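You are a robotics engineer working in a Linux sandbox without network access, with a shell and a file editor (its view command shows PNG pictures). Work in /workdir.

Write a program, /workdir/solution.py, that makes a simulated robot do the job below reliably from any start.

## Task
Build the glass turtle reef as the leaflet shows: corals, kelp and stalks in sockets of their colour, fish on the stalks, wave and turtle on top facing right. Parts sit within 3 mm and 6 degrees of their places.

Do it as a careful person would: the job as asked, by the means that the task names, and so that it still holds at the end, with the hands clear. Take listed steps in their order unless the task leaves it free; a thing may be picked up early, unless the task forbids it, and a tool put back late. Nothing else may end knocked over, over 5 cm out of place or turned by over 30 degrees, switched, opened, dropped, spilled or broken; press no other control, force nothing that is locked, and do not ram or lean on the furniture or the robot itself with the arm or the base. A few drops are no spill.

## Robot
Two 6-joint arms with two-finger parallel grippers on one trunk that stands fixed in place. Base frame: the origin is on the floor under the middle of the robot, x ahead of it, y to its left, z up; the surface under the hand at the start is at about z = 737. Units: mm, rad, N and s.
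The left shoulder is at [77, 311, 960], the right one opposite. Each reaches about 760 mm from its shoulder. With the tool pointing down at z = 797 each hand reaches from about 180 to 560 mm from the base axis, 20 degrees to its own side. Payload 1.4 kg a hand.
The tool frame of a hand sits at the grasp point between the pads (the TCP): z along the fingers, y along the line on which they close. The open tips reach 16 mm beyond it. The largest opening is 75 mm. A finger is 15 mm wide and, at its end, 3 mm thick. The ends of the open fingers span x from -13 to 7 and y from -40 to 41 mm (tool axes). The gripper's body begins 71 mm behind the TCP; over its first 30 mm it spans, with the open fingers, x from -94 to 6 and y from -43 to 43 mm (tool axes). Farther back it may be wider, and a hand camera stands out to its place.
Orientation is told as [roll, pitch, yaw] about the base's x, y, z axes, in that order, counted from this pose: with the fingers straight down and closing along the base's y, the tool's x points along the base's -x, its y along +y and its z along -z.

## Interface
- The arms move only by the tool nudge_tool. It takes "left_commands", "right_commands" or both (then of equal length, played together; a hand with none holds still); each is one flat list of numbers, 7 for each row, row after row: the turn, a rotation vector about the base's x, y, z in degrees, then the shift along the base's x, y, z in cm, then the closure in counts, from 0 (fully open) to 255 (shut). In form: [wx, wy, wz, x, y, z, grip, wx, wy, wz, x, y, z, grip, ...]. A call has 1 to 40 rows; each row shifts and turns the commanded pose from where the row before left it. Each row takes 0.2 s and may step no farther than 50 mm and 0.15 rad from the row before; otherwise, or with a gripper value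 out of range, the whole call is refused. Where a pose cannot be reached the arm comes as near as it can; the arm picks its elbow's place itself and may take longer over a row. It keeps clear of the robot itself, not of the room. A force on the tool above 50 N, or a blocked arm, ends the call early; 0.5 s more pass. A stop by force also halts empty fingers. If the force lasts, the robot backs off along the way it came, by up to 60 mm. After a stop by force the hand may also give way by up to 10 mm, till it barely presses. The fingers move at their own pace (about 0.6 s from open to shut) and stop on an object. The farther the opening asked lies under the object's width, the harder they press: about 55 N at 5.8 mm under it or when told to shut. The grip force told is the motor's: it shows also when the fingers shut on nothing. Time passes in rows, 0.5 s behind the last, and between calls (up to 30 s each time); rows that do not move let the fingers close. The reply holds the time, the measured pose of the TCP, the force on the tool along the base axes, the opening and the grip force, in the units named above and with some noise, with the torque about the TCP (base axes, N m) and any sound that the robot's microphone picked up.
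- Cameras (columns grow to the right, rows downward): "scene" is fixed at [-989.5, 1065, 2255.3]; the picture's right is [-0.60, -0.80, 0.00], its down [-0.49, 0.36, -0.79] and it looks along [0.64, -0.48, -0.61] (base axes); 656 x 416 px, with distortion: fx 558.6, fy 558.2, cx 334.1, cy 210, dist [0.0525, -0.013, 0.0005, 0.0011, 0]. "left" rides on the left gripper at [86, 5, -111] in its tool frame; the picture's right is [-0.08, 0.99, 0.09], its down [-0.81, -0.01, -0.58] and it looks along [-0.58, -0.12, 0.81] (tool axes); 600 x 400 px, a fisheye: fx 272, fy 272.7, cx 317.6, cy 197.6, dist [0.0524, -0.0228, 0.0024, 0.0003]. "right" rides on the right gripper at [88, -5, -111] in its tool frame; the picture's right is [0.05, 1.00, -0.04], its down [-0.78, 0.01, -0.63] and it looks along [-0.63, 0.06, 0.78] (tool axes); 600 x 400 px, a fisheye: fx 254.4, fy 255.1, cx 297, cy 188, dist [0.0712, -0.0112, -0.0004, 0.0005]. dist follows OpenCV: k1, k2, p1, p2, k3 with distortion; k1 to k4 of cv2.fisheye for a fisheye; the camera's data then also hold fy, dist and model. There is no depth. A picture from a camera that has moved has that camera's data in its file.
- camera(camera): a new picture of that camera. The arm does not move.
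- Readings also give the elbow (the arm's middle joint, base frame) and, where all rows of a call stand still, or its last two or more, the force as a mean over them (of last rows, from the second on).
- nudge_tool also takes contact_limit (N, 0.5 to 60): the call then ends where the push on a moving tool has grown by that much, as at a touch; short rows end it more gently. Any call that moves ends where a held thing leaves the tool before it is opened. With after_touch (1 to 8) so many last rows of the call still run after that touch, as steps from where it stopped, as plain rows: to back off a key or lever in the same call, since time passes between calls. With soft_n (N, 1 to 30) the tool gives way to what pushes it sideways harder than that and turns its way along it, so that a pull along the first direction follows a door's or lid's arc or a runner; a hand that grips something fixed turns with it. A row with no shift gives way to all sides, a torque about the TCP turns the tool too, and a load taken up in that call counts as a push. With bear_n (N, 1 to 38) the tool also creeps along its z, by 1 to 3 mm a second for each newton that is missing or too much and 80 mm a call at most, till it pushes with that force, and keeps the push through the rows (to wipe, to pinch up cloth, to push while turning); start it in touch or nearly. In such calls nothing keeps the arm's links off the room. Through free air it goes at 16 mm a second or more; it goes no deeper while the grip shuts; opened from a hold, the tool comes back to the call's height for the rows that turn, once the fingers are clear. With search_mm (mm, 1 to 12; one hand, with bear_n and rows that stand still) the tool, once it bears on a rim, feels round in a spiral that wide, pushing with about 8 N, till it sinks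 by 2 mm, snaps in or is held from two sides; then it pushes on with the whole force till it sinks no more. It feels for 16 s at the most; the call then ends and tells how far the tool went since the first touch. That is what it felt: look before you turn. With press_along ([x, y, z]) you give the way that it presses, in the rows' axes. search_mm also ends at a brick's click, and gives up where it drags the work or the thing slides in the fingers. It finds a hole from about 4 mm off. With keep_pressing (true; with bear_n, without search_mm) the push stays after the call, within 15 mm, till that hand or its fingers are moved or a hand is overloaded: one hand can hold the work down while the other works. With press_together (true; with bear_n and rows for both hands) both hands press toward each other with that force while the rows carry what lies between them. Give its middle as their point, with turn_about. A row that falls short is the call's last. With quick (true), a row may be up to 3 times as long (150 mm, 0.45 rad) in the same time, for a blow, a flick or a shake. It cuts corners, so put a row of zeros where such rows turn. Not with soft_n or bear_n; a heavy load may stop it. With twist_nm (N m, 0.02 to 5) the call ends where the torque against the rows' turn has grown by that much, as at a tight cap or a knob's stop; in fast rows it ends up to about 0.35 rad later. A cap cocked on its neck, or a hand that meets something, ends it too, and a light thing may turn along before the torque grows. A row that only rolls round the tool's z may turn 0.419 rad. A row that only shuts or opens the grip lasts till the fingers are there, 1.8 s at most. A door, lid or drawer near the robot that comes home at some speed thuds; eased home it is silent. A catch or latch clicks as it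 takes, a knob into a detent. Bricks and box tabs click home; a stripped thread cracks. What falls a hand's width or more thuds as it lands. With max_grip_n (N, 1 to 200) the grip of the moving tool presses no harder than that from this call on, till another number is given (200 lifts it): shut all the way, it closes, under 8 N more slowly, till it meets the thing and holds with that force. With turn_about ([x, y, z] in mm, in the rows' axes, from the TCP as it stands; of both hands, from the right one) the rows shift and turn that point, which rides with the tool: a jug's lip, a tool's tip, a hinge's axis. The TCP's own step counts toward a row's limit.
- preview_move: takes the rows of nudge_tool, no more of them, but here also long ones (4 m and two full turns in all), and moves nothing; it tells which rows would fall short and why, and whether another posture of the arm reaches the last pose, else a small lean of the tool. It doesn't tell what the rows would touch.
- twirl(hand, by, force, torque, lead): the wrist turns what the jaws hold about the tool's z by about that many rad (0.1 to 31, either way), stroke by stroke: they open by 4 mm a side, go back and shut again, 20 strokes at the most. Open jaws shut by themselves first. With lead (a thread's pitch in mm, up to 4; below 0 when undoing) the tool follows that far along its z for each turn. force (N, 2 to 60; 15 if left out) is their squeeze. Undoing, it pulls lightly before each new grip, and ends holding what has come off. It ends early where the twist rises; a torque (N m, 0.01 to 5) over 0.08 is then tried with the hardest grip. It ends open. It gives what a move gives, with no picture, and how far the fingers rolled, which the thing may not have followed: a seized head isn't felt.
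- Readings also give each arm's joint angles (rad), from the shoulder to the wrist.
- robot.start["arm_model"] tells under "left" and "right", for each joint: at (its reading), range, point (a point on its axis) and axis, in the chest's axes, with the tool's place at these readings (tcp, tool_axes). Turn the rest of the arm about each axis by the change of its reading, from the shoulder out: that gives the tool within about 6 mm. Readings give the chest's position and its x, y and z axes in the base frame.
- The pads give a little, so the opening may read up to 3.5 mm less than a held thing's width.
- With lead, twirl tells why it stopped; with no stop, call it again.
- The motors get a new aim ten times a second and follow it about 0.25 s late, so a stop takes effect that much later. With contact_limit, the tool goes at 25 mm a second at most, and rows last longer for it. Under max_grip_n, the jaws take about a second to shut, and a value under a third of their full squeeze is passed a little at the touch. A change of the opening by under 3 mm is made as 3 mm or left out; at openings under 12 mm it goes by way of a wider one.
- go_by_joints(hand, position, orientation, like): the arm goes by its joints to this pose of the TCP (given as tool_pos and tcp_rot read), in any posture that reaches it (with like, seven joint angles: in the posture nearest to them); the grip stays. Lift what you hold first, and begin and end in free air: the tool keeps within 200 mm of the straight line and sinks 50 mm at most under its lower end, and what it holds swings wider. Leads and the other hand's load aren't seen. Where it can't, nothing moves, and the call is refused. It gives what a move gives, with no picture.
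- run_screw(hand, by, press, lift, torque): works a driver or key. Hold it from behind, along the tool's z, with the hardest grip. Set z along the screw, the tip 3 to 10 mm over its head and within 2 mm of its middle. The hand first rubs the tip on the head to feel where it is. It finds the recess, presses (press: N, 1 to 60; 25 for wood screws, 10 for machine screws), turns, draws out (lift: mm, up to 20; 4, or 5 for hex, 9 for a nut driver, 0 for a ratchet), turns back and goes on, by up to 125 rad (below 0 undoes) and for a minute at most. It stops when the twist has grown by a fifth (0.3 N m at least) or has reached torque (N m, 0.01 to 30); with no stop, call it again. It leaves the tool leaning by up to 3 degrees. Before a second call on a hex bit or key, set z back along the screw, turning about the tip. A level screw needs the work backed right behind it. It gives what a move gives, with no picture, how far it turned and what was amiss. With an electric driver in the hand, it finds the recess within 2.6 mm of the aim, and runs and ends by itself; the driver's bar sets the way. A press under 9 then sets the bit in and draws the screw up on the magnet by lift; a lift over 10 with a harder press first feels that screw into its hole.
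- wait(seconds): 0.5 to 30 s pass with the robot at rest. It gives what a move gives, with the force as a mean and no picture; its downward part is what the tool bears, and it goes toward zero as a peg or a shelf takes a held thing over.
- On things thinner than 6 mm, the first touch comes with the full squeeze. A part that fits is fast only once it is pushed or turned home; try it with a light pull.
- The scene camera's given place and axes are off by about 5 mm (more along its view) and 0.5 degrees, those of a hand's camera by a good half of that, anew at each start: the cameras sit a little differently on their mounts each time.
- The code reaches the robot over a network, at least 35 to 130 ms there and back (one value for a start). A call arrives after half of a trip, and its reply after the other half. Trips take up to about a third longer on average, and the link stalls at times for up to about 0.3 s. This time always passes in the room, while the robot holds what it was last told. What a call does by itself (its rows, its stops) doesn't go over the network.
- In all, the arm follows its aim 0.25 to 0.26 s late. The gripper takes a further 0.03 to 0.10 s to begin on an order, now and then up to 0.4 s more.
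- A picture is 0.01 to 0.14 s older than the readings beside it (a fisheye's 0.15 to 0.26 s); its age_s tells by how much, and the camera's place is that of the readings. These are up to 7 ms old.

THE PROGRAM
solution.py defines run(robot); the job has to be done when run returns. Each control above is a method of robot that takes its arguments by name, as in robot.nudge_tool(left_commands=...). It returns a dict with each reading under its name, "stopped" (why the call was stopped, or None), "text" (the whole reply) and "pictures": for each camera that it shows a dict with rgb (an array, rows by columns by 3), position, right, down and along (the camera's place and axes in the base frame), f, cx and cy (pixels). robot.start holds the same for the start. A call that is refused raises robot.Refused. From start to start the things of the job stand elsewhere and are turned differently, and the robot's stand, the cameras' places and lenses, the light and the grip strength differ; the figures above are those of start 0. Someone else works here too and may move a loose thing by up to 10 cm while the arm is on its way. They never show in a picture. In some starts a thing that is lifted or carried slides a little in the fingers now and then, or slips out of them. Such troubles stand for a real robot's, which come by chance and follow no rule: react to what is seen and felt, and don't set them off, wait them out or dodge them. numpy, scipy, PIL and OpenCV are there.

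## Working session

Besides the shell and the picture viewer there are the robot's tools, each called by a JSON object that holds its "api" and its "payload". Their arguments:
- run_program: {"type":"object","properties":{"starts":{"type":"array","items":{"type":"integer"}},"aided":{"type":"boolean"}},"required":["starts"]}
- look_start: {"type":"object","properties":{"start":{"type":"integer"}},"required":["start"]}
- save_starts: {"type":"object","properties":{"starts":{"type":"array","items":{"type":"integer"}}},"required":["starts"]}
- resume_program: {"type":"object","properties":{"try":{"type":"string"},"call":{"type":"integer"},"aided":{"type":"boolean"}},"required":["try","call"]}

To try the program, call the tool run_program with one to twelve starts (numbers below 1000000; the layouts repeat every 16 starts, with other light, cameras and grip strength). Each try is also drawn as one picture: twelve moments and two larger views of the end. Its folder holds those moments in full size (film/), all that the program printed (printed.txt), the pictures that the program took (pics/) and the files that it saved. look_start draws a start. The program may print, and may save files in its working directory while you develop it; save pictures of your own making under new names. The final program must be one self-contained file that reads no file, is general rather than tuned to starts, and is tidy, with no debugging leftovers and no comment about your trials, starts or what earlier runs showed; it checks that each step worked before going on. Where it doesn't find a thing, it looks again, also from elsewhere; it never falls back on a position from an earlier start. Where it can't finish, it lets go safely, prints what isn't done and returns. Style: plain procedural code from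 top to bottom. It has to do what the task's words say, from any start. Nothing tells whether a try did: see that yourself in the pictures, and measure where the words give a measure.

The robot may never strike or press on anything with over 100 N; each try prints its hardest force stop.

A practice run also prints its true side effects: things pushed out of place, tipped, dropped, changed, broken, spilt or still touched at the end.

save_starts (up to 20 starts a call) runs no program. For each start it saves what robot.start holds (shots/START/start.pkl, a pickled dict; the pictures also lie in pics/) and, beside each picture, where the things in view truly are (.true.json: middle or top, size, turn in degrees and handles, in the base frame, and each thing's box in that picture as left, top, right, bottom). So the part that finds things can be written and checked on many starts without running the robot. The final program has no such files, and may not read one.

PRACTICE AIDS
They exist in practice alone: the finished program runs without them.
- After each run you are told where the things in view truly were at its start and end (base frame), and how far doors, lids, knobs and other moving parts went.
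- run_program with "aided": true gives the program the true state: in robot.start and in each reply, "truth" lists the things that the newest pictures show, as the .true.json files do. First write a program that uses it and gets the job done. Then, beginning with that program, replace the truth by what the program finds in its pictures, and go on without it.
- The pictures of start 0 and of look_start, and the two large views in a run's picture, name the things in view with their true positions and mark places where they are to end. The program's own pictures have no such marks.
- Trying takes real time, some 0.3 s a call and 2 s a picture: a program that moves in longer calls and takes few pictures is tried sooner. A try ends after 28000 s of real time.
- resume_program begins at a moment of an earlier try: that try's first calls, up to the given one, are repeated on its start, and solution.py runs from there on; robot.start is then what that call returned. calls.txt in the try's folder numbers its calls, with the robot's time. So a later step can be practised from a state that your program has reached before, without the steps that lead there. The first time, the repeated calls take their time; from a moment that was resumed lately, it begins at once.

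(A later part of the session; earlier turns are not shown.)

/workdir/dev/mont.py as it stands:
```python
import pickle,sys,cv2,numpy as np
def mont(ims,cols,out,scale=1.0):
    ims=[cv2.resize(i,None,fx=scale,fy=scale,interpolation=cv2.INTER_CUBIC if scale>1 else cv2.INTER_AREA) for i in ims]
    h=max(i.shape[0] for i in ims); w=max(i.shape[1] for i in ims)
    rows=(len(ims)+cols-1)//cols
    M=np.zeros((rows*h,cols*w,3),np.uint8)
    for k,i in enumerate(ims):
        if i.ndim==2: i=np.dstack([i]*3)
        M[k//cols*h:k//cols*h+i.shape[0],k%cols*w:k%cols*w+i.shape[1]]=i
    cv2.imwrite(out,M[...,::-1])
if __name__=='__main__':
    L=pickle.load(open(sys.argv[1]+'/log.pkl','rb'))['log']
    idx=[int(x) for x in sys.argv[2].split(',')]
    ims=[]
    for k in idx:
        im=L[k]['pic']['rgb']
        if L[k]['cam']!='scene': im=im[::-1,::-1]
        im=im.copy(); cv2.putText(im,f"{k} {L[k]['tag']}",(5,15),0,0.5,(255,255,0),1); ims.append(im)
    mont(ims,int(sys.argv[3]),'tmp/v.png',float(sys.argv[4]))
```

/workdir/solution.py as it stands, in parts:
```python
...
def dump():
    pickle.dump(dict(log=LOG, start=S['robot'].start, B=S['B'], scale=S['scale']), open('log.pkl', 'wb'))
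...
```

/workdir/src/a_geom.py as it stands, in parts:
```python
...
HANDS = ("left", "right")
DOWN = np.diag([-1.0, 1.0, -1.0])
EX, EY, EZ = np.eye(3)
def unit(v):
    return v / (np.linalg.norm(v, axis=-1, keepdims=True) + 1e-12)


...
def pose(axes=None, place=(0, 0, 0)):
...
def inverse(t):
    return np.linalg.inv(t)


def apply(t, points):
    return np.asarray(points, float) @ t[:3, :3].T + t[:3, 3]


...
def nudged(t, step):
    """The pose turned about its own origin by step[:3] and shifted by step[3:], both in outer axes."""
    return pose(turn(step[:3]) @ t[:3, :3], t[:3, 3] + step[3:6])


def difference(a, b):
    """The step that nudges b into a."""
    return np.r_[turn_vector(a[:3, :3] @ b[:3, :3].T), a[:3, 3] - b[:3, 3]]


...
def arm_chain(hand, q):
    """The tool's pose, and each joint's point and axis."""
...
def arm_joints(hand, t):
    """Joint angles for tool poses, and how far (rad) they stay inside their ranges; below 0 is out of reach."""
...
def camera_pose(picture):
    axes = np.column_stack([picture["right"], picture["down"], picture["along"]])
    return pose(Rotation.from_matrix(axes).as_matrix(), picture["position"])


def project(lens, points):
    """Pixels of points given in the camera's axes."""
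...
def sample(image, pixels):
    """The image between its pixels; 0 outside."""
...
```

{"api": "run_program", "payload": {"starts": [1,10,7], "aided": true}}

```text
start 1: the program ran to its end; ended at 322 s after 257 calls; force stops 0; side effects: none; picture: runs/006_start1/film.png
truly, at the start (base frame, mm): brain coral middle [506.0, -209.0, 781.0], turned 161.0 degrees; anemone middle [501.0, 212.0, 783.0], turned 122.0 degrees; tube sponge middle [505.0, -112.0, 785.0], turned -31.0 degrees; fish stalk middle [444.0, -231.0, 788.0], turned 149.0 degrees; staghorn coral middle [437.0, 210.0, 786.0], turned -123.0 degrees; kelp frond middle [371.0, 308.0, 796.0], turned 36.0 degrees; tube sponge middle [372.0, 259.0, 785.0], turned 69.0 degrees; fish stalk middle [438.0, -87.0, 788.0], turned 49.0 degrees; staghorn coral middle [500.0, 309.0, 786.0], turned -28.0 degrees; kelp frond middle [372.0, 210.0, 796.0], turned 154.0 degrees; tube sponge middle [441.0, -162.0, 785.0], turned 26.0 degrees; fish stalk middle [376.0, -113.0, 791.0], turned 30.0 degrees; staghorn coral middle [436.0, 309.0, 786.0], turned 160.0 degrees; anemone middle [436.0, 260.0, 783.0], turned 40.0 degrees; brain coral middle [377.0, -211.0, 781.0], turned 28.0 degrees; little fish middle [302.0, 295.0, 778.0], turned -89.0 degrees
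truly, at the end (base frame, mm): brain coral middle [506.0, -209.0, 781.0], turned 161.0 degrees; anemone middle [501.0, 212.0, 783.0], turned 122.0 degrees; tube sponge middle [505.0, -112.0, 785.0], turned -31.0 degrees; fish stalk middle [444.0, -231.0, 788.0], turned 149.0 degrees; staghorn coral middle [437.0, 210.0, 786.0], turned -123.0 degrees; kelp frond middle [371.0, 308.0, 796.0], turned 36.0 degrees; tube sponge middle [372.0, 259.0, 785.0], turned 69.0 degrees; fish stalk middle [438.0, -87.0, 788.0], turned 49.0 degrees; staghorn coral middle [500.0, 309.0, 786.0], turned -28.0 degrees; kelp frond middle [372.0, 210.0, 796.0], turned 154.0 degrees; tube sponge middle [441.0, -162.0, 785.0], turned 26.0 degrees; fish stalk middle [376.0, -113.0, 791.0], turned 30.0 degrees; staghorn coral middle [436.0, 309.0, 786.0], turned 160.0 degrees; anemone middle [436.0, 260.0, 783.0], turned 40.0 degrees; brain coral middle [377.0, -211.0, 781.0], turned 28.0 degrees; little fish middle [302.0, 295.0, 778.0], turned -89.0 degrees

start 10: the program ran to its end; ended at 336 s after 257 calls; force stops 0; side effects: none; picture: runs/006_start10/film.png
truly, at the start (base frame, mm): brain coral middle [477.0, -278.0, 773.0], turned 28.0 degrees; anemone middle [617.0, -277.0, 776.0], turned -176.0 degrees; tube sponge middle [616.0, -172.0, 778.0], turned 169.0 degrees; fish stalk middle [547.0, -278.0, 784.0], turned -41.0 degrees; staghorn coral middle [474.0, 177.0, 779.0], turned -50.0 degrees; kelp frond middle [613.0, 284.0, 790.0], turned -18.0 degrees; tube sponge middle [613.0, 178.0, 778.0], turned -156.0 degrees; fish stalk middle [553.0, -148.0, 781.0], turned 17.0 degrees; staghorn coral middle [473.0, 230.0, 779.0], turned -135.0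 degrees; kelp frond middle [543.0, 177.0, 790.0], turned -132.0 degrees; tube sponge middle [546.0, -225.0, 778.0], turned -56.0 degrees; fish stalk middle [476.0, -173.0, 784.0], turned -124.0 degrees; staghorn coral middle [473.0, 283.0, 779.0], turned -152.0 degrees; anemone middle [543.0, 283.0, 776.0], turned -57.0 degrees; brain coral middle [543.0, 230.0, 773.0], turned -87.0 degrees; little fish middle [398.0, 269.0, 770.0], turned -90.0 degrees
truly, at the end (base frame, mm): brain coral middle [477.0, -278.0, 773.0], turned 28.0 degrees; anemone middle [617.0, -277.0, 776.0], turned -176.0 degrees; tube sponge middle [616.0, -172.0, 778.0], turned 169.0 degrees; fish stalk middle [547.0, -278.0, 784.0], turned -41.0 degrees; staghorn coral middle [474.0, 177.0, 779.0], turned -50.0 degrees; kelp frond middle [613.0, 284.0, 790.0], turned -18.0 degrees; tube sponge middle [613.0, 178.0, 778.0], turned -156.0 degrees; fish stalk middle [553.0, -148.0, 781.0], turned 17.0 degrees; staghorn coral middle [473.0, 230.0, 779.0], turned -135.0 degrees; kelp frond middle [543.0, 177.0, 790.0], turned -132.0 degrees; tube sponge middle [546.0, -225.0, 778.0], turned -56.0 degrees; fish stalk middle [476.0, -173.0, 784.0], turned -124.0 degrees; staghorn coral middle [473.0, 283.0, 779.0], turned -152.0 degrees; anemone middle [543.0, 283.0, 776.0], turned -57.0 degrees; brain coral middle [543.0, 230.0, 773.0], turned -87.0 degrees; little fish middle [398.0, 269.0, 770.0], turned -90.0 degrees
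go right [ 445. -195.  903.] err [ 0.01  0.    0.01  0.38  5.07 -2.5 ] None [0.476, 0.74, 0.0, 1.21, 1.363, 1.81, -1.183]
go right [453. -70. 873.] err [ 0.    0.   -0.   -0.48  0.17  5.35] None [0.602, 0.543, 0.0, 1.559, 0.665, 1.929, 0.661]

start 7: the program ran to its end; ended at 315 s after 257 calls; force stops 0; side effects: none; picture: runs/006_start7/film.png
truly, at the start (base frame, mm): brain coral middle [439.0, -411.0, 774.0], turned 47.0 degrees; anemone middle [308.0, -387.0, 776.0], turned -118.0 degrees; tube sponge middle [518.0, 16.0, 778.0], turned -25.0 degrees; fish stalk middle [373.0, -399.0, 785.0], turned 175.0 degrees; staghorn coral middle [387.0, 40.0, 779.0], turned -65.0 degrees; kelp frond middle [471.0, 127.0, 790.0], turned 51.0 degrees; tube sponge middle [452.0, 27.0, 778.0], turned -33.0 degrees; fish stalk middle [392.0, -300.0, 785.0], turned -159.0 degrees; staghorn coral middle [405.0, 139.0, 779.0], turned -108.0 degrees; kelp frond middle [382.0, -350.0, 790.0], turned 82.0 degrees; tube sponge middle [396.0, 90.0, 778.0], turned -140.0 degrees; fish stalk middle [308.0, -271.0, 782.0], turned -78.0 degrees; staghorn coral middle [461.0, 78.0, 779.0], turned 105.0 degrees; anemone middle [536.0, 115.0, 776.0], turned 70.0 degrees; brain coral middle [457.0, -313.0, 774.0], turned -133.0 degrees; little fish middle [332.0, 140.0, 771.0], turned -100.0 degrees
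truly, at the end (base frame, mm): brain coral middle [439.0, -411.0, 774.0], turned 47.0 degrees; anemone middle [308.0, -387.0, 776.0], turned -118.0 degrees; tube sponge middle [518.0, 16.0, 778.0], turned -25.0 degrees; fish stalk middle [373.0, -399.0, 785.0], turned 175.0 degrees; staghorn coral middle [387.0, 40.0, 779.0], turned -65.0 degrees; kelp frond middle [471.0, 127.0, 790.0], turned 51.0 degrees; tube sponge middle [452.0, 27.0, 778.0], turned -33.0 degrees; fish stalk middle [392.0, -300.0, 785.0], turned -159.0 degrees; staghorn coral middle [405.0, 139.0, 779.0], turned -108.0 degrees; kelp frond middle [382.0, -350.0, 790.0], turned 82.0 degrees; tube sponge middle [396.0, 90.0, 778.0], turned -140.0 degrees; fish stalk middle [308.0, -271.0, 782.0], turned -78.0 degrees; staghorn coral middle [461.0, 78.0, 779.0], turned 105.0 degrees; anemone middle [536.0, 115.0, 776.0], turned 70.0 degrees; brain coral middle [457.0, -313.0, 774.0], turned -133.0 degrees; little fish middle [332.0, 140.0, 771.0], turned -100.0 degrees
go left [425.  42. 878.] err [ 0.01  0.   -0.01 -2.13  3.92 -2.7 ] None [0.609, 0.634, 0.0, 1.388, 0.909, 1.751, 0.771]
go right [ 440. -134.  905.] err [ 0.01  0.   -0.    3.87 -2.84  2.89] None [0.377, 0.764, 0.0, 1.056, 1.309, 1.6, 0.36]
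```

```bash
cd /workdir; ls -la --time-style=full-iso runs/006_*/log.pkl runs/006_*/solution.py | cut -c24-; cat > dev/fit0.py <<'EOF'
import sys,pickle,json; sys.path[:0]=['src','dev']
from a_geom import *
from mont import mont
np.set_printoptions(precision=2,suppress=True,linewidth=170)
COL=dict(mat=(75,72,74),table=(170,168,165),wood=(205,150,90),side=(120,80,45),sand=(225,205,175),label=(225,210,175),hole=(60,45,30),
 teal=(60,175,165),orange=(240,120,50),green=(55,145,50),purple=(140,75,170),pink=(240,100,145),yellow=(245,200,55),gold=(190,135,40))
ORDER='teal orange green purple teal orange pink yellow yellow pink purple teal orange green purple'.split()
P0=dict(hb=18.,hr=16.,ro=11.3,ri=5.6,rx0=-82.,rx1=82.,ry0=149.,ry1=281.,mx0=-200.,mx1=95.,my0=-291.,my1=291.,lx0=-198.,lx1=-183.,ly0=197.,ly1=283.,
 wx=-147.,wy=78.,wa=19.,wb=17.5,wh=18.,sa=9.,sb=5.5,rh=4.5,ox=4.5,oy=0.,oz=42.,oa=8.,ob=4.7,gx=-40.,ga=4.5,gb=13.)
for k,(x,y) in enumerate([(67,0),(63,33),(51,63),(28,87),(-4.5,93.5),(-33,76),(-50.5,48.5),(-57.5,16.5),(-57.5,-16.5),(-50.5,-48.5),(-33,-77),(-4.5,-94),(28,-88),(51,-64),(63,-33)]):
    P0[f'x{k}']=float(x); P0[f'y{k}']=float(y)
def model(p):
    P=[];N=[];I=[];O=[];G=[]
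    def add(pts,nr,i,o,g):
        P.append(pts);N.append(nr);I.extend([i]*len(pts));O.extend([o]*len(pts));G.extend([g]*len(pts))
    def circ(x,y,z,r,n,i,o,g):
        a=np.arange(n)*2*np.pi/n; nr=np.c_[np.cos(a),np.sin(a),0*a]; add(nr*r+[x,y,z],nr,i,o,g)
    def rect(x0,x1,y0,y1,z,nx,ny,i,o,g):
        t=(np.arange(ny)+1)/(ny+1)
        for x,s in((x0,-1),(x1,1)): add(np.c_[x+0*t,y0+(y1-y0)*t,z+0*t],np.tile([s,0,0.],(ny,1)),i,o,g)
        t=(np.arange(nx)+1)/(nx+1)
        for y,s in((y0,-1),(y1,1)): add(np.c_[x0+(x1-x0)*t,y+0*t,z+0*t],np.tile([0,s,0.],(nx,1)),i,o,g)
    for k,c in enumerate(ORDER): circ(p[f'x{k}'],p[f'y{k}'],p['hb'],p['ro'],20,c,'sand','ring')
    rect(p['rx0'],p['rx1'],p['ry0'],p['ry1'],p['hr'],20,16,'wood','mat','rack')
    rect(p['rx0'],p['rx1'],-p['ry1'],-p['ry0'],p['hr'],20,16,'wood','mat','rack')
    for x in(-66,0,66):
        for y in(-265,-215,-165,165,215,265): circ(x,y,p['hr'],p['rh'],8,'hole','wood','hole')
    rect(p['mx0'],p['mx1'],p['my0'],p['my1'],0,30,56,'mat','table','mat')
    rect(p['lx0'],p['lx1'],p['ly0'],p['ly1'],0,3,12,'label','mat','label')
    rect(p['wx']-p['wa'],p['wx']+p['wa'],p['wy']-p['wb'],p['wy']+p['wb'],p['wh'],6,6,'wood','mat','stand')
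    rect(p['wx']-p['sa'],p['wx']+p['sa'],p['wy']-p['sb'],p['wy']+p['sb'],p['wh'],4,2,'hole','wood','slot')
    rect(p['ox']-p['oa'],p['ox']+p['oa'],p['oy']-p['ob'],p['oy']+p['ob'],p['oz'],4,2,'hole','sand','mound')
    rect(p['gx']-p['ga'],p['gx']+p['ga'],-p['gb'],p['gb'],p['hb'],2,5,'gold','sand','gold')
    return np.vstack(P),np.vstack(N),np.array(I),np.array(O),np.array(G)
def logc(c): return np.log(np.asarray(c,np.float32)+12)
def self_mask(pics):
    st=np.array([p['rgb'].max(2) for p in pics])
    m=(np.percentile(st,75,axis=0)<95)
    return cv2.dilate(m.astype(np.uint8),np.ones((9,9)))
def coarse(pic,C,M,mask,span=7,step=1.):
    P,N,I,O,G=M
    pts=np.vstack([P-2.5*N,P+2.5*N]); col=logc([COL[c] for c in np.r_[I,O]])
    img=logc(cv2.GaussianBlur(pic['rgb'],(0,0),1.5))
    Q=apply(inverse(C),pts); uv=project(pic,Q)
    ok=(sample(1-mask.astype(np.float32),uv)>.9)
    idx=np.nonzero(ok)[0][::2]; Q=Q[idx]; col=col[idx]
    W=np.array([[1,-1,0],[.5,.5,-1],[.15,.15,.15]],np.float32).T
    img=img@W; col=col@W; col=col-col.mean(0)
    g=np.radians(np.arange(-span,span+.01,step)); best=(-9,None)
    for rz in g[::2]:
        rv=np.array([(a,b,rz) for a in g for b in g]); Rs=Rotation.from_rotvec(rv).as_matrix()
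        uv=project(pic,Q[None]@Rs); v=sample(img,uv); w=sample(1-mask.astype(np.float32),uv)[...,None]
        v=(v-(v*w).sum(1,keepdims=True)/(w.sum(1,keepdims=True)+1e-6))*w
        sc=(v*col).sum((1,2))/np.sqrt((v*v).sum((1,2))*(col*col).sum()+1e-9)
        k=sc.argmax()
        if sc[k]>best[0]: best=(sc[k],Rs[k])
    return C@pose(best[1]),best[0]
def measure(pic,C,M,mask,reach):
    P,N,I,O,G=M; img=pic['rgb'].astype(np.float32)
    W=inverse(C); Q=apply(W,P); uv=project(pic,Q)
    tv=project(pic,apply(W,P+np.cross(EZ,N)*.5))-uv; nv=project(pic,apply(W,P+N*.5))-uv
    t=unit(tv); n=np.c_[t[:,1],-t[:,0]]; sg=(n*nv).sum(1); n*=np.sign(sg)[:,None]
    s=np.arange(-reach-2,reach+2.01,.5)
    grid=uv[:,None]+n[:,None]*s[None,:,None]
    prof=sum(sample(img,grid+t[:,None]*k) for k in(-1,0,1))/3
    free=sample(1-mask.astype(np.float32),grid)>.99
    ci=np.array([COL[c] for c in I],float); co=np.array([COL[c] for c in O],float)
    W3=np.array([[1,-1,0],[.5,.5,-1],[.2,.2,.2]],np.float32).T
    want=(logc(ci)-logc(co))@W3
    got=(logc(prof[:,:-8])-logc(prof[:,8:]))@W3
    along=(got*unit(want)[:,None]).sum(2); cosv=along/(np.linalg.norm(got,axis=2)+1e-6)
    good=(cosv>np.where(np.isin(G,['rack','stand','mat','hole','slot']),.2,.8)[:,None])&(along>.25*np.linalg.norm(want,axis=1)[:,None])&free[:,:-8]&free[:,8:]
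    grad=np.linalg.norm(prof[:,2:-6]-prof[:,6:-2],axis=2)
    pk=np.zeros_like(good); pk[:,1:-1]=(grad[:,1:-1]>=grad[:,2:])&(grad[:,1:-1]>=grad[:,:-2])
    sc=np.where(good&pk,grad*np.exp(-.5*(s[4:-4]/reach)**2),0); k=sc.argmax(1).clip(1,grad.shape[1]-2); r=np.arange(len(P))
    a,b,c=grad[r,k-1],grad[r,k],grad[r,k+1]
    off=s[4:-4][k]+.25*(a-c)/np.minimum(a-2*b+c,-1e-6)
    ok=(sc.max(1)>8)&(np.abs(sg)*2>.3)
    return np.nonzero(ok)[0],(uv+n*off[:,None])[ok],n[ok],prof[r,k][ok],prof[r,k+8][ok]
def solve(pic,C,P,uv,n,sig):
    for it in range(5):
        f=lambda C:((project(pic,apply(inverse(C),P))-uv)*n).sum(1)
        r=f(C); Jm=np.array([(f(nudged(C,e*1e-4))-r)/1e-4 for e in np.eye(6)]).T
        w=1/(1+(r/sig)**2)**2
        H=Jm.T@(Jm*w[:,None]); C=nudged(C,-np.linalg.solve(H+np.diag([10,10,10,.1,.1,.1]),Jm.T@(w*r)))
    return C,f(C),H
def track(pic,C,M,mask,stages=((8,3),(5,1.5),(3,.8),(2.5,.6))):
    for reach,sig in stages:
        idx,uv,n,ci,co=measure(pic,C,M,mask,reach)
        C,r,H=solve(pic,C,M[0][idx],uv,n,sig)
    return dict(C=C,idx=idx,uv=uv,n=n,r=r,H=H,ci=ci,co=co)
if __name__=='__main__':
    import os
    p=json.load(open('dev/model.json')) if os.path.exists('dev/model.json') else P0
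    M=model(p)
    for run in sys.argv[1:]:
        D=pickle.load(open(run+'/log.pkl','rb')); out=[]; ims=[]
        masks={(h,g):self_mask([l['pic'] for l in D['log'] if l['cam']==h and l['cmd'][h]['grip']==g and l['tag']=='cal']) for h in HANDS for g in (0,120,255)}
        for k,l in enumerate(D['log']):
            h=l['cam']
            if h=='scene': continue
            pic=l['pic']; C=inverse(D['B'])@camera_pose(pic); C[:3,3]/=D['scale']; mask=masks[h,l['cmd'][h]['grip']]
            C1,sc=coarse(pic,C,M,mask); t=track(pic,C1,M,mask); t.update(k=k,C0=C,h=h,lens={a:b for a,b in pic.items() if a!='rgb'},read=l['read'],cmd=l['cmd'][h],tag=l['tag']); out.append(t)
            if k%9==0:
                print(k,h,round(sc,2),len(t['r']),(abs(t['r'])<.7).sum(),difference(t['C'],C)*[57,57,57,1,1,1])
                im=pic['rgb'].copy()
                for u in project(pic,apply(inverse(t['C']),M[0])): cv2.circle(im,tuple(np.round(u).astype(int)),0,(0,0,255))
                for u in t['uv'][abs(t['r'])<.7]: cv2.circle(im,tuple(np.round(u).astype(int)),0,(0,255,0))
                ims.append(im[::-1,::-1])
        pickle.dump(dict(out=out,B=D['B'],scale=D['scale']),open(run+'/trk.pkl','wb'))
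        mont(ims[:4],2,'tmp/v.png',1.2)
EOF
time python3 dev/fit0.py runs/006_start1
```

```text
t 81277605 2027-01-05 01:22:09.293916243 +0000 runs/006_start1/log.pkl
t     9309 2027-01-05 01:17:37.177910820 +0000 runs/006_start1/solution.py
t 81277615 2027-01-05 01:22:10.857916300 +0000 runs/006_start10/log.pkl
t     9309 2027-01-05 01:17:33.573879255 +0000 runs/006_start10/solution.py
t 81277759 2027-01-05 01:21:55.229915729 +0000 runs/006_start7/log.pkl
t     9309 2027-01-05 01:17:21.041754962 +0000 runs/006_start7/solution.py
9 left 0.69 420 233 [-1.5  -1.69 -2.35  5.9  -5.89  1.74]
18 left 0.59 451 281 [ 0.63 -1.94 -2.91  5.18  3.51  6.13]
27 left 0.58 299 190 [-0.71 -1.95 -3.21 -8.14  6.32  0.86]
36 left 0.59 249 166 [ 0.33 -2.44 -2.77 -6.11  2.41 -0.6 ]
45 left 0.7 306 186 [-1.29 -1.01 -2.64  2.04 -2.58 -2.52]
54 left 0.62 390 242 [-1.69 -1.19 -2.53  6.23 -3.39 -2.51]
63 right 0.63 488 291 [ 0.19 -3.88 -2.9  -6.95  6.37 -5.34]
72 right 0.6 542 296 [  1.79  -3.3   -2.88 -11.35   9.02  -3.05]
81 right 0.59 517 302 [ 0.06 -3.07 -3.24 -7.65  7.5   0.45]
90 right 0.5 25 20 [ 3.66 -5.17 -2.21 -0.42 -6.05 10.52]
99 right 0.58 525 314 [  2.04  -2.88  -2.55 -10.82   7.38  -2.55]
108 right 0.73 449 281 [  0.96  -2.62  -3.04 -13.78   4.64   0.29]
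real	0m11.047s
user	0m11.489s
sys	0m0.799s
```

```bash
cd /workdir; cat > dev/ba0.py <<'EOF'
import sys; sys.path[:0]=['src','dev']
from fit0 import *
import os
p=json.load(open('dev/model.json')) if os.path.exists('dev/model.json') else dict(P0)
T=[t for r in sys.argv[2:] for t in pickle.load(open(r+'/trk.pkl','rb'))['out'] if (abs(t['r'])<.7).sum()>120 and t['tag']=='cal']
keys=list(p)
for it in range(6):
    M=model(p); dP=[(model({**p,k:p[k]+1})[0]-M[0]) for k in keys]; dP=np.array(dP)
    H=np.eye(len(keys))*.01; g=np.zeros(len(keys)); allr=[]; allg=[]
    for t in T:
        P=M[0][t['idx']]; t['C'],r,_=solve(t['lens'],t['C'],P,t['uv'],t['n'],1.)
        f=lambda C,P:((project(t['lens'],apply(inverse(C),P))-t['uv'])*t['n']).sum(1)
        Jc=np.array([(f(nudged(t['C'],e*1e-4),P)-r)/1e-4 for e in np.eye(6)]).T
        Jx=np.array([(f(t['C'],P+e*1e-3)-r)/1e-3 for e in np.eye(3)]).T
        Jp=np.einsum('kni,ni->nk',dP[:,t['idx']],Jx)
        w=1/(1+(r/float(sys.argv[1]))**2); Jc*=w[:,None]; Jp*=w[:,None]
        Jp=Jp-Jc@np.linalg.lstsq(Jc,Jp,rcond=None)[0]
        H+=Jp.T@Jp; g+=Jp.T@(w*r); allr.append(r); allg.append(M[4][t['idx']])
    d=-np.linalg.solve(H,g)
    for k,v in zip(keys,d): p[k]+=float(v)
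r=np.concatenate(allr); G=np.concatenate(allg)
print(len(T),{g:(int((G==g).sum()),round(float(np.median(abs(r[G==g]))),2)) for g in map(str,set(G))})
print({k:round(v,2) for k,v in p.items()})
json.dump(p,open('dev/model.json','w'))
EOF
R="runs/006_start1 runs/006_start7 runs/006_start10"
for s in 2 1.5 1 ; do python3 dev/fit0.py $R >/dev/null; python3 dev/ba0.py $s $R | head -1; done; python3 dev/fit0.py $R > /dev/null;  for r in $R; do python3 dev/ba0.py .7 $r; done; python3 dev/ba0.py .7 $R
```

```text
201 {'gold': (2144, 0.18), 'mound': (948, 0.12), 'stand': (1720, 0.14), 'slot': (1062, 0.18), 'hole': (7890, 0.58), 'mat': (6361, 0.18), 'rack': (9270, 0.16), 'label': (1791, 0.11), 'ring': (45916, 0.12)}
207 {'gold': (2141, 0.17), 'stand': (1917, 0.14), 'slot': (1329, 0.17), 'mound': (1973, 0.11), 'rack': (9648, 0.14), 'hole': (8360, 0.58), 'label': (1886, 0.11), 'ring': (46686, 0.11), 'mat': (6954, 0.19)}
209 {'stand': (1917, 0.14), 'ring': (46774, 0.11), 'mound': (1973, 0.11), 'hole': (8493, 0.54), 'rack': (9781, 0.13), 'gold': (2139, 0.17), 'slot': (1328, 0.17), 'label': (1926, 0.1), 'mat': (11459, 0.11)}
71 {'gold': (771, 0.16), 'label': (736, 0.09), 'slot': (467, 0.17), 'ring': (16424, 0.11), 'hole': (3313, 0.51), 'stand': (714, 0.12), 'mat': (4145, 0.1), 'mound': (692, 0.11), 'rack': (3511, 0.13)}
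{'hb': 19.63, 'hr': 17.05, 'ro': 10.63, 'ri': 5.6, 'rx0': -80.98, 'rx1': 81.71, 'ry0': 150.05, 'ry1': 280.49, 'mx0': -197.79, 'mx1': 103.91, 'my0': -292.35, 'my1': 292.6, 'lx0': -195.55, 'lx1': -180.03, 'ly0': 198.32, 'ly1': 284.3, 'wx': -146.14, 'wy': 80.27, 'wa': 18.81, 'wb': 17.06, 'wh': 18.95, 'sa': 7.81, 'sb': 4.96, 'rh': 4.49, 'ox': 4.92, 'oy': 0.03, 'oz': 40.28, 'oa': 7.57, 'ob': 4.69, 'gx': -39.24, 'ga': 4.64, 'gb': 13.29, 'x0': 67.34, 'y0': 0.87, 'x1': 63.39, 'y1': 33.0, 'x2': 51.0, 'y2': 63.81, 'x3': 28.31, 'y3': 87.54, 'x4': -3.69, 'y4': 93.48, 'x5': -31.65, 'y5': 76.38, 'x6': -48.47, 'y6': 48.67, 'x7': -56.46, 'y7': 16.39, 'x8': -56.36, 'y8': -17.15, 'x9': -48.22, 'y9': -49.22, 'x10': -31.23, 'y10': -76.79, 'x11': -3.21, 'y11': -93.55, 'x12': 28.85, 'y12': -87.24, 'x13': 51.26, 'y13': -63.17, 'x14': 63.55, 'y14': -32.32}
68 {'ring': (14045, 0.1), 'hole': (2200, 0.49), 'stand': (554, 0.15), 'slot': (435, 0.15), 'mat': (3937, 0.09), 'label': (596, 0.09), 'gold': (610, 0.16), 'rack': (3178, 0.13), 'mound': (607, 0.1)}
{'hb': 19.63, 'hr': 17.17, 'ro': 10.64, 'ri': 5.6, 'rx0': -80.91, 'rx1': 81.62, 'ry0': 150.01, 'ry1': 280.34, 'mx0': -197.72, 'mx1': 103.85, 'my0': -292.29, 'my1': 292.73, 'lx0': -195.53, 'lx1': -180.1, 'ly0': 198.01, 'ly1': 284.07, 'wx': -146.0, 'wy': 80.21, 'wa': 18.73, 'wb': 17.19, 'wh': 18.89, 'sa': 7.84, 'sb': 4.97, 'rh': 4.39, 'ox': 4.95, 'oy': -0.05, 'oz': 40.27, 'oa': 7.55, 'ob': 4.68, 'gx': -39.2, 'ga': 4.63, 'gb': 13.29, 'x0': 67.26, 'y0': 0.77, 'x1': 63.34, 'y1': 32.94, 'x2': 50.98, 'y2': 63.73, 'x3': 28.32, 'y3': 87.47, 'x4': -3.68, 'y4': 93.4, 'x5': -31.61, 'y5': 76.32, 'x6': -48.41, 'y6': 48.63, 'x7': -56.42, 'y7': 16.33, 'x8': -56.27, 'y8': -17.21, 'x9': -48.13, 'y9': -49.27, 'x10': -31.15, 'y10': -76.82, 'x11': -3.15, 'y11': -93.54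, 'x12': 28.84, 'y12': -87.22, 'x13': 51.21, 'y13': -63.21, 'x14': 63.51, 'y14': -32.38}
71 {'mound': (680, 0.11), 'label': (622, 0.14), 'slot': (427, 0.17), 'mat': (3815, 0.11), 'gold': (758, 0.16), 'ring': (16319, 0.12), 'hole': (2801, 0.45), 'stand': (651, 0.12), 'rack': (3150, 0.12)}
{'hb': 19.56, 'hr': 17.05, 'ro': 10.72, 'ri': 5.6, 'rx0': -80.78, 'rx1': 81.67, 'ry0': 150.04, 'ry1': 280.26, 'mx0': -197.74, 'mx1': 103.91, 'my0': -292.31, 'my1': 292.66, 'lx0': -195.43, 'lx1': -179.99, 'ly0': 198.01, 'ly1': 283.76, 'wx': -145.99, 'wy': 80.31, 'wa': 18.76, 'wb': 17.15, 'wh': 18.93, 'sa': 7.93, 'sb': 5.08, 'rh': 4.49, 'ox': 5.04, 'oy': 0.01, 'oz': 40.2, 'oa': 7.59, 'ob': 4.76, 'gx': -39.13, 'ga': 4.73, 'gb': 13.31, 'x0': 67.32, 'y0': 0.86, 'x1': 63.39, 'y1': 32.99, 'x2': 51.01, 'y2': 63.78, 'x3': 28.36, 'y3': 87.48, 'x4': -3.64, 'y4': 93.41, 'x5': -31.56, 'y5': 76.33, 'x6': -48.37, 'y6': 48.62, 'x7': -56.36, 'y7': 16.35, 'x8': -56.24, 'y8': -17.17, 'x9': -48.09, 'y9': -49.25, 'x10': -31.1, 'y10': -76.78, 'x11': -3.1, 'y11': -93.52, 'x12': 28.9, 'y12': -87.21, 'x13': 51.29, 'y13': -63.13, 'x14': 63.56, 'y14': -32.28}
210 {'label': (1954, 0.1), 'ring': (46788, 0.11), 'mound': (1979, 0.11), 'rack': (9839, 0.13), 'hole': (8314, 0.49), 'gold': (2139, 0.17), 'stand': (1919, 0.13), 'slot': (1329, 0.17), 'mat': (11897, 0.1)}
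{'hb': 19.6, 'hr': 17.08, 'ro': 10.66, 'ri': 5.6, 'rx0': -80.89, 'rx1': 81.66, 'ry0': 150.03, 'ry1': 280.36, 'mx0': -197.76, 'mx1': 103.88, 'my0': -292.32, 'my1': 292.67, 'lx0': -195.5, 'lx1': -180.03, 'ly0': 198.09, 'ly1': 284.06, 'wx': -146.05, 'wy': 80.26, 'wa': 18.78, 'wb': 17.11, 'wh': 18.93, 'sa': 7.86, 'sb': 5.0, 'rh': 4.46, 'ox': 4.97, 'oy': -0.0, 'oz': 40.25, 'oa': 7.57, 'ob': 4.71, 'gx': -39.19, 'ga': 4.67, 'gb': 13.3, 'x0': 67.3, 'y0': 0.83, 'x1': 63.37, 'y1': 32.97, 'x2': 51.0, 'y2': 63.77, 'x3': 28.33, 'y3': 87.49, 'x4': -3.67, 'y4': 93.43, 'x5': -31.61, 'y5': 76.34, 'x6': -48.42, 'y6': 48.64, 'x7': -56.41, 'y7': 16.35, 'x8': -56.29, 'y8': -17.18, 'x9': -48.15, 'y9': -49.25, 'x10': -31.16, 'y10': -76.8, 'x11': -3.15, 'y11': -93.54, 'x12': 28.86, 'y12': -87.22, 'x13': 51.25, 'y13': -63.17, 'x14': 63.54, 'y14': -32.33}
```

View /workdir/tmp/v.png

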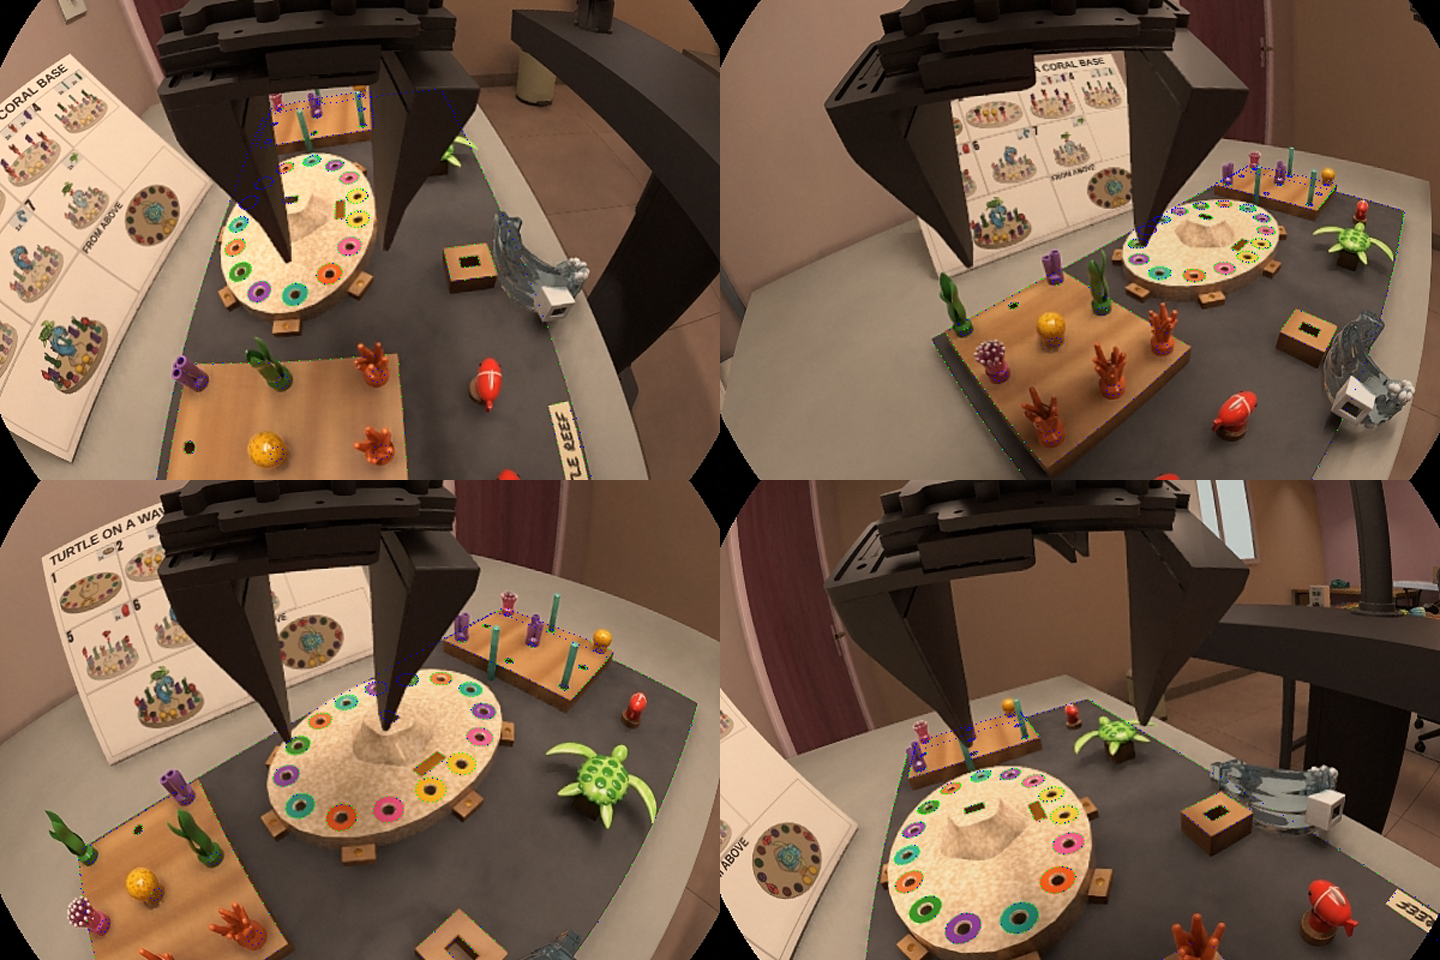

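```bash
cd /workdir; cat > dev/kinfit.py <<'EOF'
import sys; sys.path[:0]=['src','dev']
from fit0 import *
def read_pose(r, h):
    return pose(Rotation.from_euler('xyz', r[h+'_tcp_rot']).as_matrix() @ DOWN, r[h+'_tool_pos'])
def torques(h,q):
    T,P,A=arm_chain(h,q)
    ms=[(1,(P[1]+P[2])/2,1.4),(2,(P[2]+P[3])/2,1.0),(3,(P[3]+P[4])/2,.45),(4,P[4]+T[:3,2]*30,.4),(5,apply(T,[-40,0,-85]),.7)]
    return np.array([sum(m*np.cross(c-P[j],-EZ)@A[j] for k,c,m in ms if k>=j)*9.81e-3 for j in range(6)])
for run in sys.argv[1:]:
    D=pickle.load(open(run+'/trk.pkl','rb'))
    for h in HANDS:
        TT=[t for t in D['out'] if t['h']==h]
        def W(C): C=C.copy(); C[:3,3]*=D['scale']; return D['B']@C
        Ms=[inverse(read_pose(t['read'],h))@W(t['C0']) for t in TT]
        Mt=pose(Rotation.from_matrix([m[:3,:3] for m in Ms]).mean().as_matrix(),np.mean([m[:3,3] for m in Ms],0))
        for t in TT: t['q']=arm_joints(h,W(t['C0'])@inverse(Mt))[0]; t['tau']=torques(h,t['q']); t['lag']=arm_joints(h,t['cmd']['T'])[0]-t['q']
        for a,b in zip(TT,TT[1:]): b['dir']=np.sign(b['q']-a['q'])
        T=[t for t in TT[1:] if (abs(t['r'])<.7).sum()>200 and t['tag']=='cal']
        def pred(v,t,mode):
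            dq=v[:6]+v[6:12]*t['tau']
            if mode>=1: dq=dq+v[12:18]*np.tanh(t['tau']/.03)
            if mode>=2: dq=dq+v[18:24]*t['dir']
            return nudged(np.eye(4),v[30:36])@arm_chain(h,t['q']+np.radians(dq))[0]@nudged(Mt,v[24:30])
        sig=np.r_[[3]*6,[.3,.3,.3,1,1,1],[1]*12,[.006]*3,[3]*3,[.003]*3,[1]*3]
        for mode in (0,1,2):
            f=lambda v:np.r_[np.concatenate([difference(W(t['C'])@inverse(Mt),pred(v,t,mode)@inverse(Mt))*[300,300,300,1,1,1] for t in T]),v/sig*.5]
            s=least_squares(f,np.zeros(36),x_scale=sig); r=s.fun[:-36].reshape(-1,6)
            print(run[-2:],h,mode,len(T),'rms',r.std(0)*[.19,.19,.19,1,1,1])
        v=s.x; print('  off',v[:6],'comp',v[6:12],'\n  sgn',v[12:18],'dir',v[18:24],'\n  mount',np.degrees(v[24:27]),v[27:30],'board',np.degrees(v[30:33]),v[33:])
        print('  lag rms deg',np.degrees(np.std([t['lag'] for t in T],0)), 'lag*dir',np.degrees(np.mean([t['lag']*t['dir'] for t in T],0)))
EOF
python3 dev/fit0.py runs/006_start1 runs/006_start7 runs/006_start10 >/dev/null; python3 dev/kinfit.py runs/006_start1 runs/006_start7 runs/006_start10
```

```text
t1 left 0 35 rms [0.07 0.08 0.12 0.52 0.56 0.36]
t1 left 1 35 rms [0.06 0.08 0.12 0.49 0.56 0.36]
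t1 left 2 35 rms [0.06 0.07 0.08 0.45 0.5  0.35]
  off [ 0.66  0.26 -0.31 -1.64 -1.18  2.95] comp [ 0.    0.03  0.02  0.25  0.13 -0.  ] 
  sgn [-0.    0.03 -0.03  0.06  0.06 -0.12] dir [-0.07 -0.03  0.   -0.   -0.04 -0.04] 
  mount [ 0.24 -0.14 -0.  ] [-1.38  1.38 -0.7 ] board [ 0.1  -0.7  -0.26] [ 1.95  1.06 -1.14]
  lag rms deg [0.13 0.36 0.5  0.54 0.34 0.34] lag*dir [0.04 0.15 0.1  0.09 0.26 0.29]
t1 right 0 33 rms [0.07 0.12 0.13 0.87 0.84 0.81]
t1 right 1 33 rms [0.07 0.12 0.12 0.85 0.82 0.8 ]
t1 right 2 33 rms [0.08 0.11 0.1  0.81 0.67 0.8 ]
  off [ 0.16 -0.07  0.49 -3.06 -1.16  3.19] comp [ 0.    0.07 -0.08  0.38  0.1  -0.  ] 
  sgn [ 0.   -0.01  0.05  0.03  0.04 -0.08] dir [-0.05 -0.02 -0.01 -0.   -0.11 -0.06] 
  mount [-0.26 -0.22  0.09] [ 0.04 -1.72 -2.16] board [-0.04 -0.84  0.1 ] [ 1.04 -2.03 -0.03]
  lag rms deg [0.12 0.32 0.45 0.38 0.32 0.43] lag*dir [0.01 0.08 0.04 0.08 0.28 0.35]
t7 left 0 34 rms [0.09 0.1  0.15 0.68 0.78 0.35]
t7 left 1 34 rms [0.09 0.09 0.15 0.66 0.76 0.35]
t7 left 2 34 rms [0.09 0.1  0.1  0.53 0.56 0.33]
  off [-0.29  0.21 -0.04 -1.01  2.1   2.79] comp [ 0.    0.03 -0.03  0.3   0.75 -0.01] 
  sgn [ 0.    0.02 -0.    0.08 -0.03 -0.22] dir [-0.08 -0.03 -0.01 -0.   -0.04 -0.08] 
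  mount [-0.05  0.04  0.06] [ 1.1  -0.57 -4.27] board [ 0.16 -0.42 -0.29] [ 1.6  -1.26 -0.04]
  lag rms deg [0.1  0.67 1.35 0.86 0.42 0.34] lag*dir [0.01 0.17 0.07 0.24 0.16 0.3 ]
t7 right 0 28 rms [0.12 0.06 0.1  0.4  0.49 0.28]
t7 right 1 28 rms [0.12 0.05 0.1  0.39 0.51 0.28]
t7 right 2 28 rms [0.13 0.06 0.09 0.37 0.5  0.28]
  off [-0.75  0.25  0.13 -2.05 -0.23 -0.67] comp [-0.    0.05  0.01  0.35  0.6  -0.  ] 
  sgn [-0.    0.03  0.01  0.04 -0.01 -0.07] dir [-0.03 -0.04 -0.03 -0.01 -0.01 -0.05] 
  mount [-0.14 -0.25 -0.04] [0.76 1.04 1.32] board [-0.06 -1.    0.72] [ 4.93 -0.98 -1.38]
  lag rms deg [0.18 0.31 0.57 0.65 0.33 0.5 ] lag*dir [-0.01  0.12  0.06  0.02  0.23  0.35]
10 left 0 33 rms [0.06 0.1  0.12 0.84 0.74 0.74]
10 left 1 33 rms [0.05 0.09 0.12 0.84 0.74 0.74]
10 left 2 33 rms [0.05 0.1  0.09 0.83 0.65 0.74]
  off [-0.46 -0.36  0.51 -3.37  1.54  1.71] comp [ 0.    0.08 -0.1   0.41  0.41  0.  ] 
  sgn [ 0.   -0.04  0.06  0.04  0.01  0.13] dir [-0.04 -0.03  0.01  0.01 -0.06 -0.06] 
  mount [-0.14  0.03 -0.03] [-0.43  1.75  1.52] board [ 0.07 -0.73  0.15] [-1.27 -1.44  0.02]
  lag rms deg [0.16 0.39 0.75 0.58 0.42 0.43] lag*dir [0.02 0.09 0.04 0.03 0.29 0.41]
10 right 0 35 rms [0.06 0.08 0.14 0.52 0.92 0.37]
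10 right 1 35 rms [0.06 0.07 0.13 0.49 0.9  0.35]
10 right 2 35 rms [0.06 0.06 0.11 0.32 0.69 0.32]
  off [-0.24  0.26 -0.41 -1.66  1.13  1.8 ] comp [-0.    0.03 -0.    0.3   0.17  0.  ] 
  sgn [-0.    0.03 -0.05  0.1   0.09  0.16] dir [-0.08 -0.    0.01 -0.02 -0.05 -0.03] 
  mount [ 0.07  0.04 -0.03] [-2.54  1.86  2.57] board [-0.02 -0.56 -0.06] [ 0.31 -3.6  -0.25]
  lag rms deg [0.17 0.48 0.85 0.63 0.25 0.31] lag*dir [0.01 0.19 0.24 0.03 0.14 0.24]
```

```bash
cd /workdir; python3 - <<'EOF'
import re
s=open('dev/kinfit.py').read()
s=s.replace("return nudged(np.eye(4),v[30:36])@arm_chain(h,t['q']+np.radians(dq))[0]@nudged(Mt,v[24:30])",
"A,P,_=arm_chain(h,t['q']+np.radians(dq)); A[:3,3]+=(v[36]*unit(P[2]-P[1])+v[37]*unit(P[3]-P[2])+v[38]*unit(P[4]-P[3])+v[39]*(A[:3,3]-D['B'][:3,3]))*(mode>2); return nudged(D['B'],v[30:36])@inverse(D['B'])@A@nudged(Mt,v[24:30])")
s=s.replace("[.003]*3,[1]*3]","[.01]*3,[10]*3,2,2,2,.01]").replace("(0,1,2):","(0,2,3):").replace("zeros(36)","zeros(40)").replace(":-36]",":-40]").replace("v[33:])","v[33:39],v[39]*100)")
s=s.replace("        print('  lag","        print('  back',[difference(W(t['C'])@inverse(Mt),pred(v,t,3)@inverse(Mt))[3:].round(1).tolist() for t in TT if t['tag']=='back'][:6])\n        #print('  lag")
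open('dev/kinfit.py','w').write(s)
EOF
python3 dev/kinfit.py runs/006_start1 runs/006_start7 runs/006_start10
```

```text
t1 left 0 35 rms [0.06 0.08 0.12 0.5  0.53 0.34]
t1 left 2 35 rms [0.04 0.07 0.08 0.42 0.48 0.34]
t1 left 3 35 rms [0.04 0.07 0.08 0.41 0.48 0.35]
  off [ 0.29  0.27 -0.32 -1.14 -1.26  2.9 ] comp [-0.    0.03 -0.05  0.27  0.27 -0.  ] 
  sgn [ 0.    0.03 -0.04  0.07  0.05 -0.15] dir [-0.07 -0.02  0.01 -0.   -0.05 -0.03] 
  mount [ 0.22 -0.15 -0.  ] [-1.43  1.38 -0.7 ] board [ 0.09 -0.91  0.07] [-4.37  0.05  2.03  0.67 -0.58 -0.39] 0.04385755264478202
  back [[0.0, -0.1, -0.7], [0.0, -0.1, 0.1], [0.2, 1.7, 0.1], [0.0, -0.8, -0.6], [0.0, -0.1, 0.2], [0.2, -0.5, -0.8]]
t1 right 0 33 rms [0.06 0.12 0.13 0.87 0.83 0.8 ]
t1 right 2 33 rms [0.07 0.11 0.1  0.8  0.67 0.79]
t1 right 3 33 rms [0.07 0.11 0.1  0.77 0.7  0.76]
  off [ 0.4  -0.17  0.58 -2.57 -1.04  3.27] comp [ 0.    0.07 -0.15  0.43  0.13 -0.  ] 
  sgn [-0.   -0.02  0.06  0.03  0.05 -0.09] dir [-0.06 -0.03 -0.    0.   -0.11 -0.06] 
  mount [-0.24 -0.22  0.09] [-0.02 -1.66 -2.28] board [-0.06 -1.05 -0.09] [-7.29 -1.84  3.1   0.82 -0.53 -0.4 ] 0.31615855543272203
  back [[1.6, -1.7, -0.4], [-1.4, 1.3, 0.8], [-1.1, 1.0, -0.5], [0.9, -1.1, 0.8], [-0.2, -0.0, 0.5], [0.1, -0.6, 0.4]]
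t7 left 0 34 rms [0.08 0.08 0.15 0.66 0.76 0.35]
t7 left 2 34 rms [0.07 0.09 0.1  0.53 0.56 0.32]
t7 left 3 34 rms [0.07 0.08 0.1  0.51 0.56 0.31]
  off [-0.66  0.43  0.15 -0.84  2.07  2.78] comp [ 0.    0.04 -0.09  0.33  0.86 -0.01] 
  sgn [ 0.    0.05  0.02  0.08 -0.01 -0.19] dir [-0.09 -0.03 -0.02 -0.01 -0.05 -0.07] 
  mount [-0.06  0.03  0.06] [ 1.14 -0.58 -3.69] board [-0.12 -0.8   0.07] [-0.87 -3.76  5.67  0.39  0.73 -0.75] 0.024746571766116048
  back [[0.8, 1.6, -0.6], [-1.0, -1.6, 0.5], [-0.0, 0.3, 0.7], [-0.2, 0.1, -0.5], [-0.8, -1.1, 0.4], [-0.5, -0.1, -0.7]]
t7 right 0 28 rms [0.05 0.06 0.1  0.36 0.45 0.26]
t7 right 2 28 rms [0.05 0.05 0.09 0.32 0.44 0.25]
t7 right 3 28 rms [0.05 0.05 0.09 0.31 0.43 0.24]
  off [ 0.05  0.43  0.33 -2.04 -0.12 -0.6 ] comp [-0.    0.05 -0.01  0.38  0.5  -0.  ] 
  sgn [ 0.    0.05  0.04  0.04  0.05 -0.11] dir [-0.02 -0.01  0.01  0.   -0.04 -0.04] 
  mount [-0.12 -0.23 -0.04] [0.63 1.01 0.81] board [-0.   -1.46 -0.02] [-1.92  0.46  9.69 -0.82  0.05  1.  ] 0.1396416000718651
  back [[-0.1, -1.2, -0.3], [-0.4, 0.8, 0.2], [-0.3, -0.1, -0.3], [-0.3, -0.3, 0.1], [-0.1, -0.1, 0.4], [0.0, -0.4, -0.4]]
10 left 0 33 rms [0.05 0.1  0.12 0.85 0.74 0.73]
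10 left 2 33 rms [0.05 0.09 0.09 0.84 0.64 0.73]
10 left 3 33 rms [0.05 0.09 0.09 0.83 0.58 0.68]
  off [-0.5  -0.32  0.06 -2.86  1.57  1.73] comp [-0.    0.09 -0.08  0.38  0.53  0.01] 
  sgn [ 0.   -0.04  0.01  0.03  0.01  0.14] dir [-0.06 -0.04 -0.01  0.   -0.06 -0.06] 
  mount [-0.13  0.02 -0.03] [-0.63  1.72  1.17] board [-0.03 -0.88  0.2 ] [-9.14 -2.09  3.24  0.68 -0.74 -1.18] 0.6541117248441156
  back [[0.6, -1.0, -0.9], [1.0, 0.1, -0.3], [0.9, -0.0, -0.8], [0.7, -0.8, -0.8], [0.7, -0.8, -0.2], [0.5, -0.6, -1.1]]
10 right 0 35 rms [0.06 0.08 0.13 0.54 0.91 0.3 ]
10 right 2 35 rms [0.06 0.05 0.11 0.31 0.69 0.28]
10 right 3 35 rms [0.06 0.05 0.11 0.31 0.66 0.28]
  off [-0.26  0.1  -0.08 -1.52  1.29  1.89] comp [-0.    0.04 -0.08  0.32  0.15  0.  ] 
  sgn [-0.    0.01 -0.01  0.11  0.09  0.17] dir [-0.09 -0.01  0.   -0.03 -0.06 -0.03] 
  mount [ 0.09  0.04 -0.03] [-2.73  1.86  2.03] board [-0.18 -0.61 -0.01] [-6.13 -3.93  2.5  -0.37 -0.08 -0.42] 0.38694863277835945
  back [[-0.0, -0.4, -0.8], [-1.1, 2.2, 0.2], [0.1, -0.1, -0.2], [1.0, -1.1, 0.2], [-0.6, 0.4, -0.4], [0.4, -0.3, 0.1]]
```

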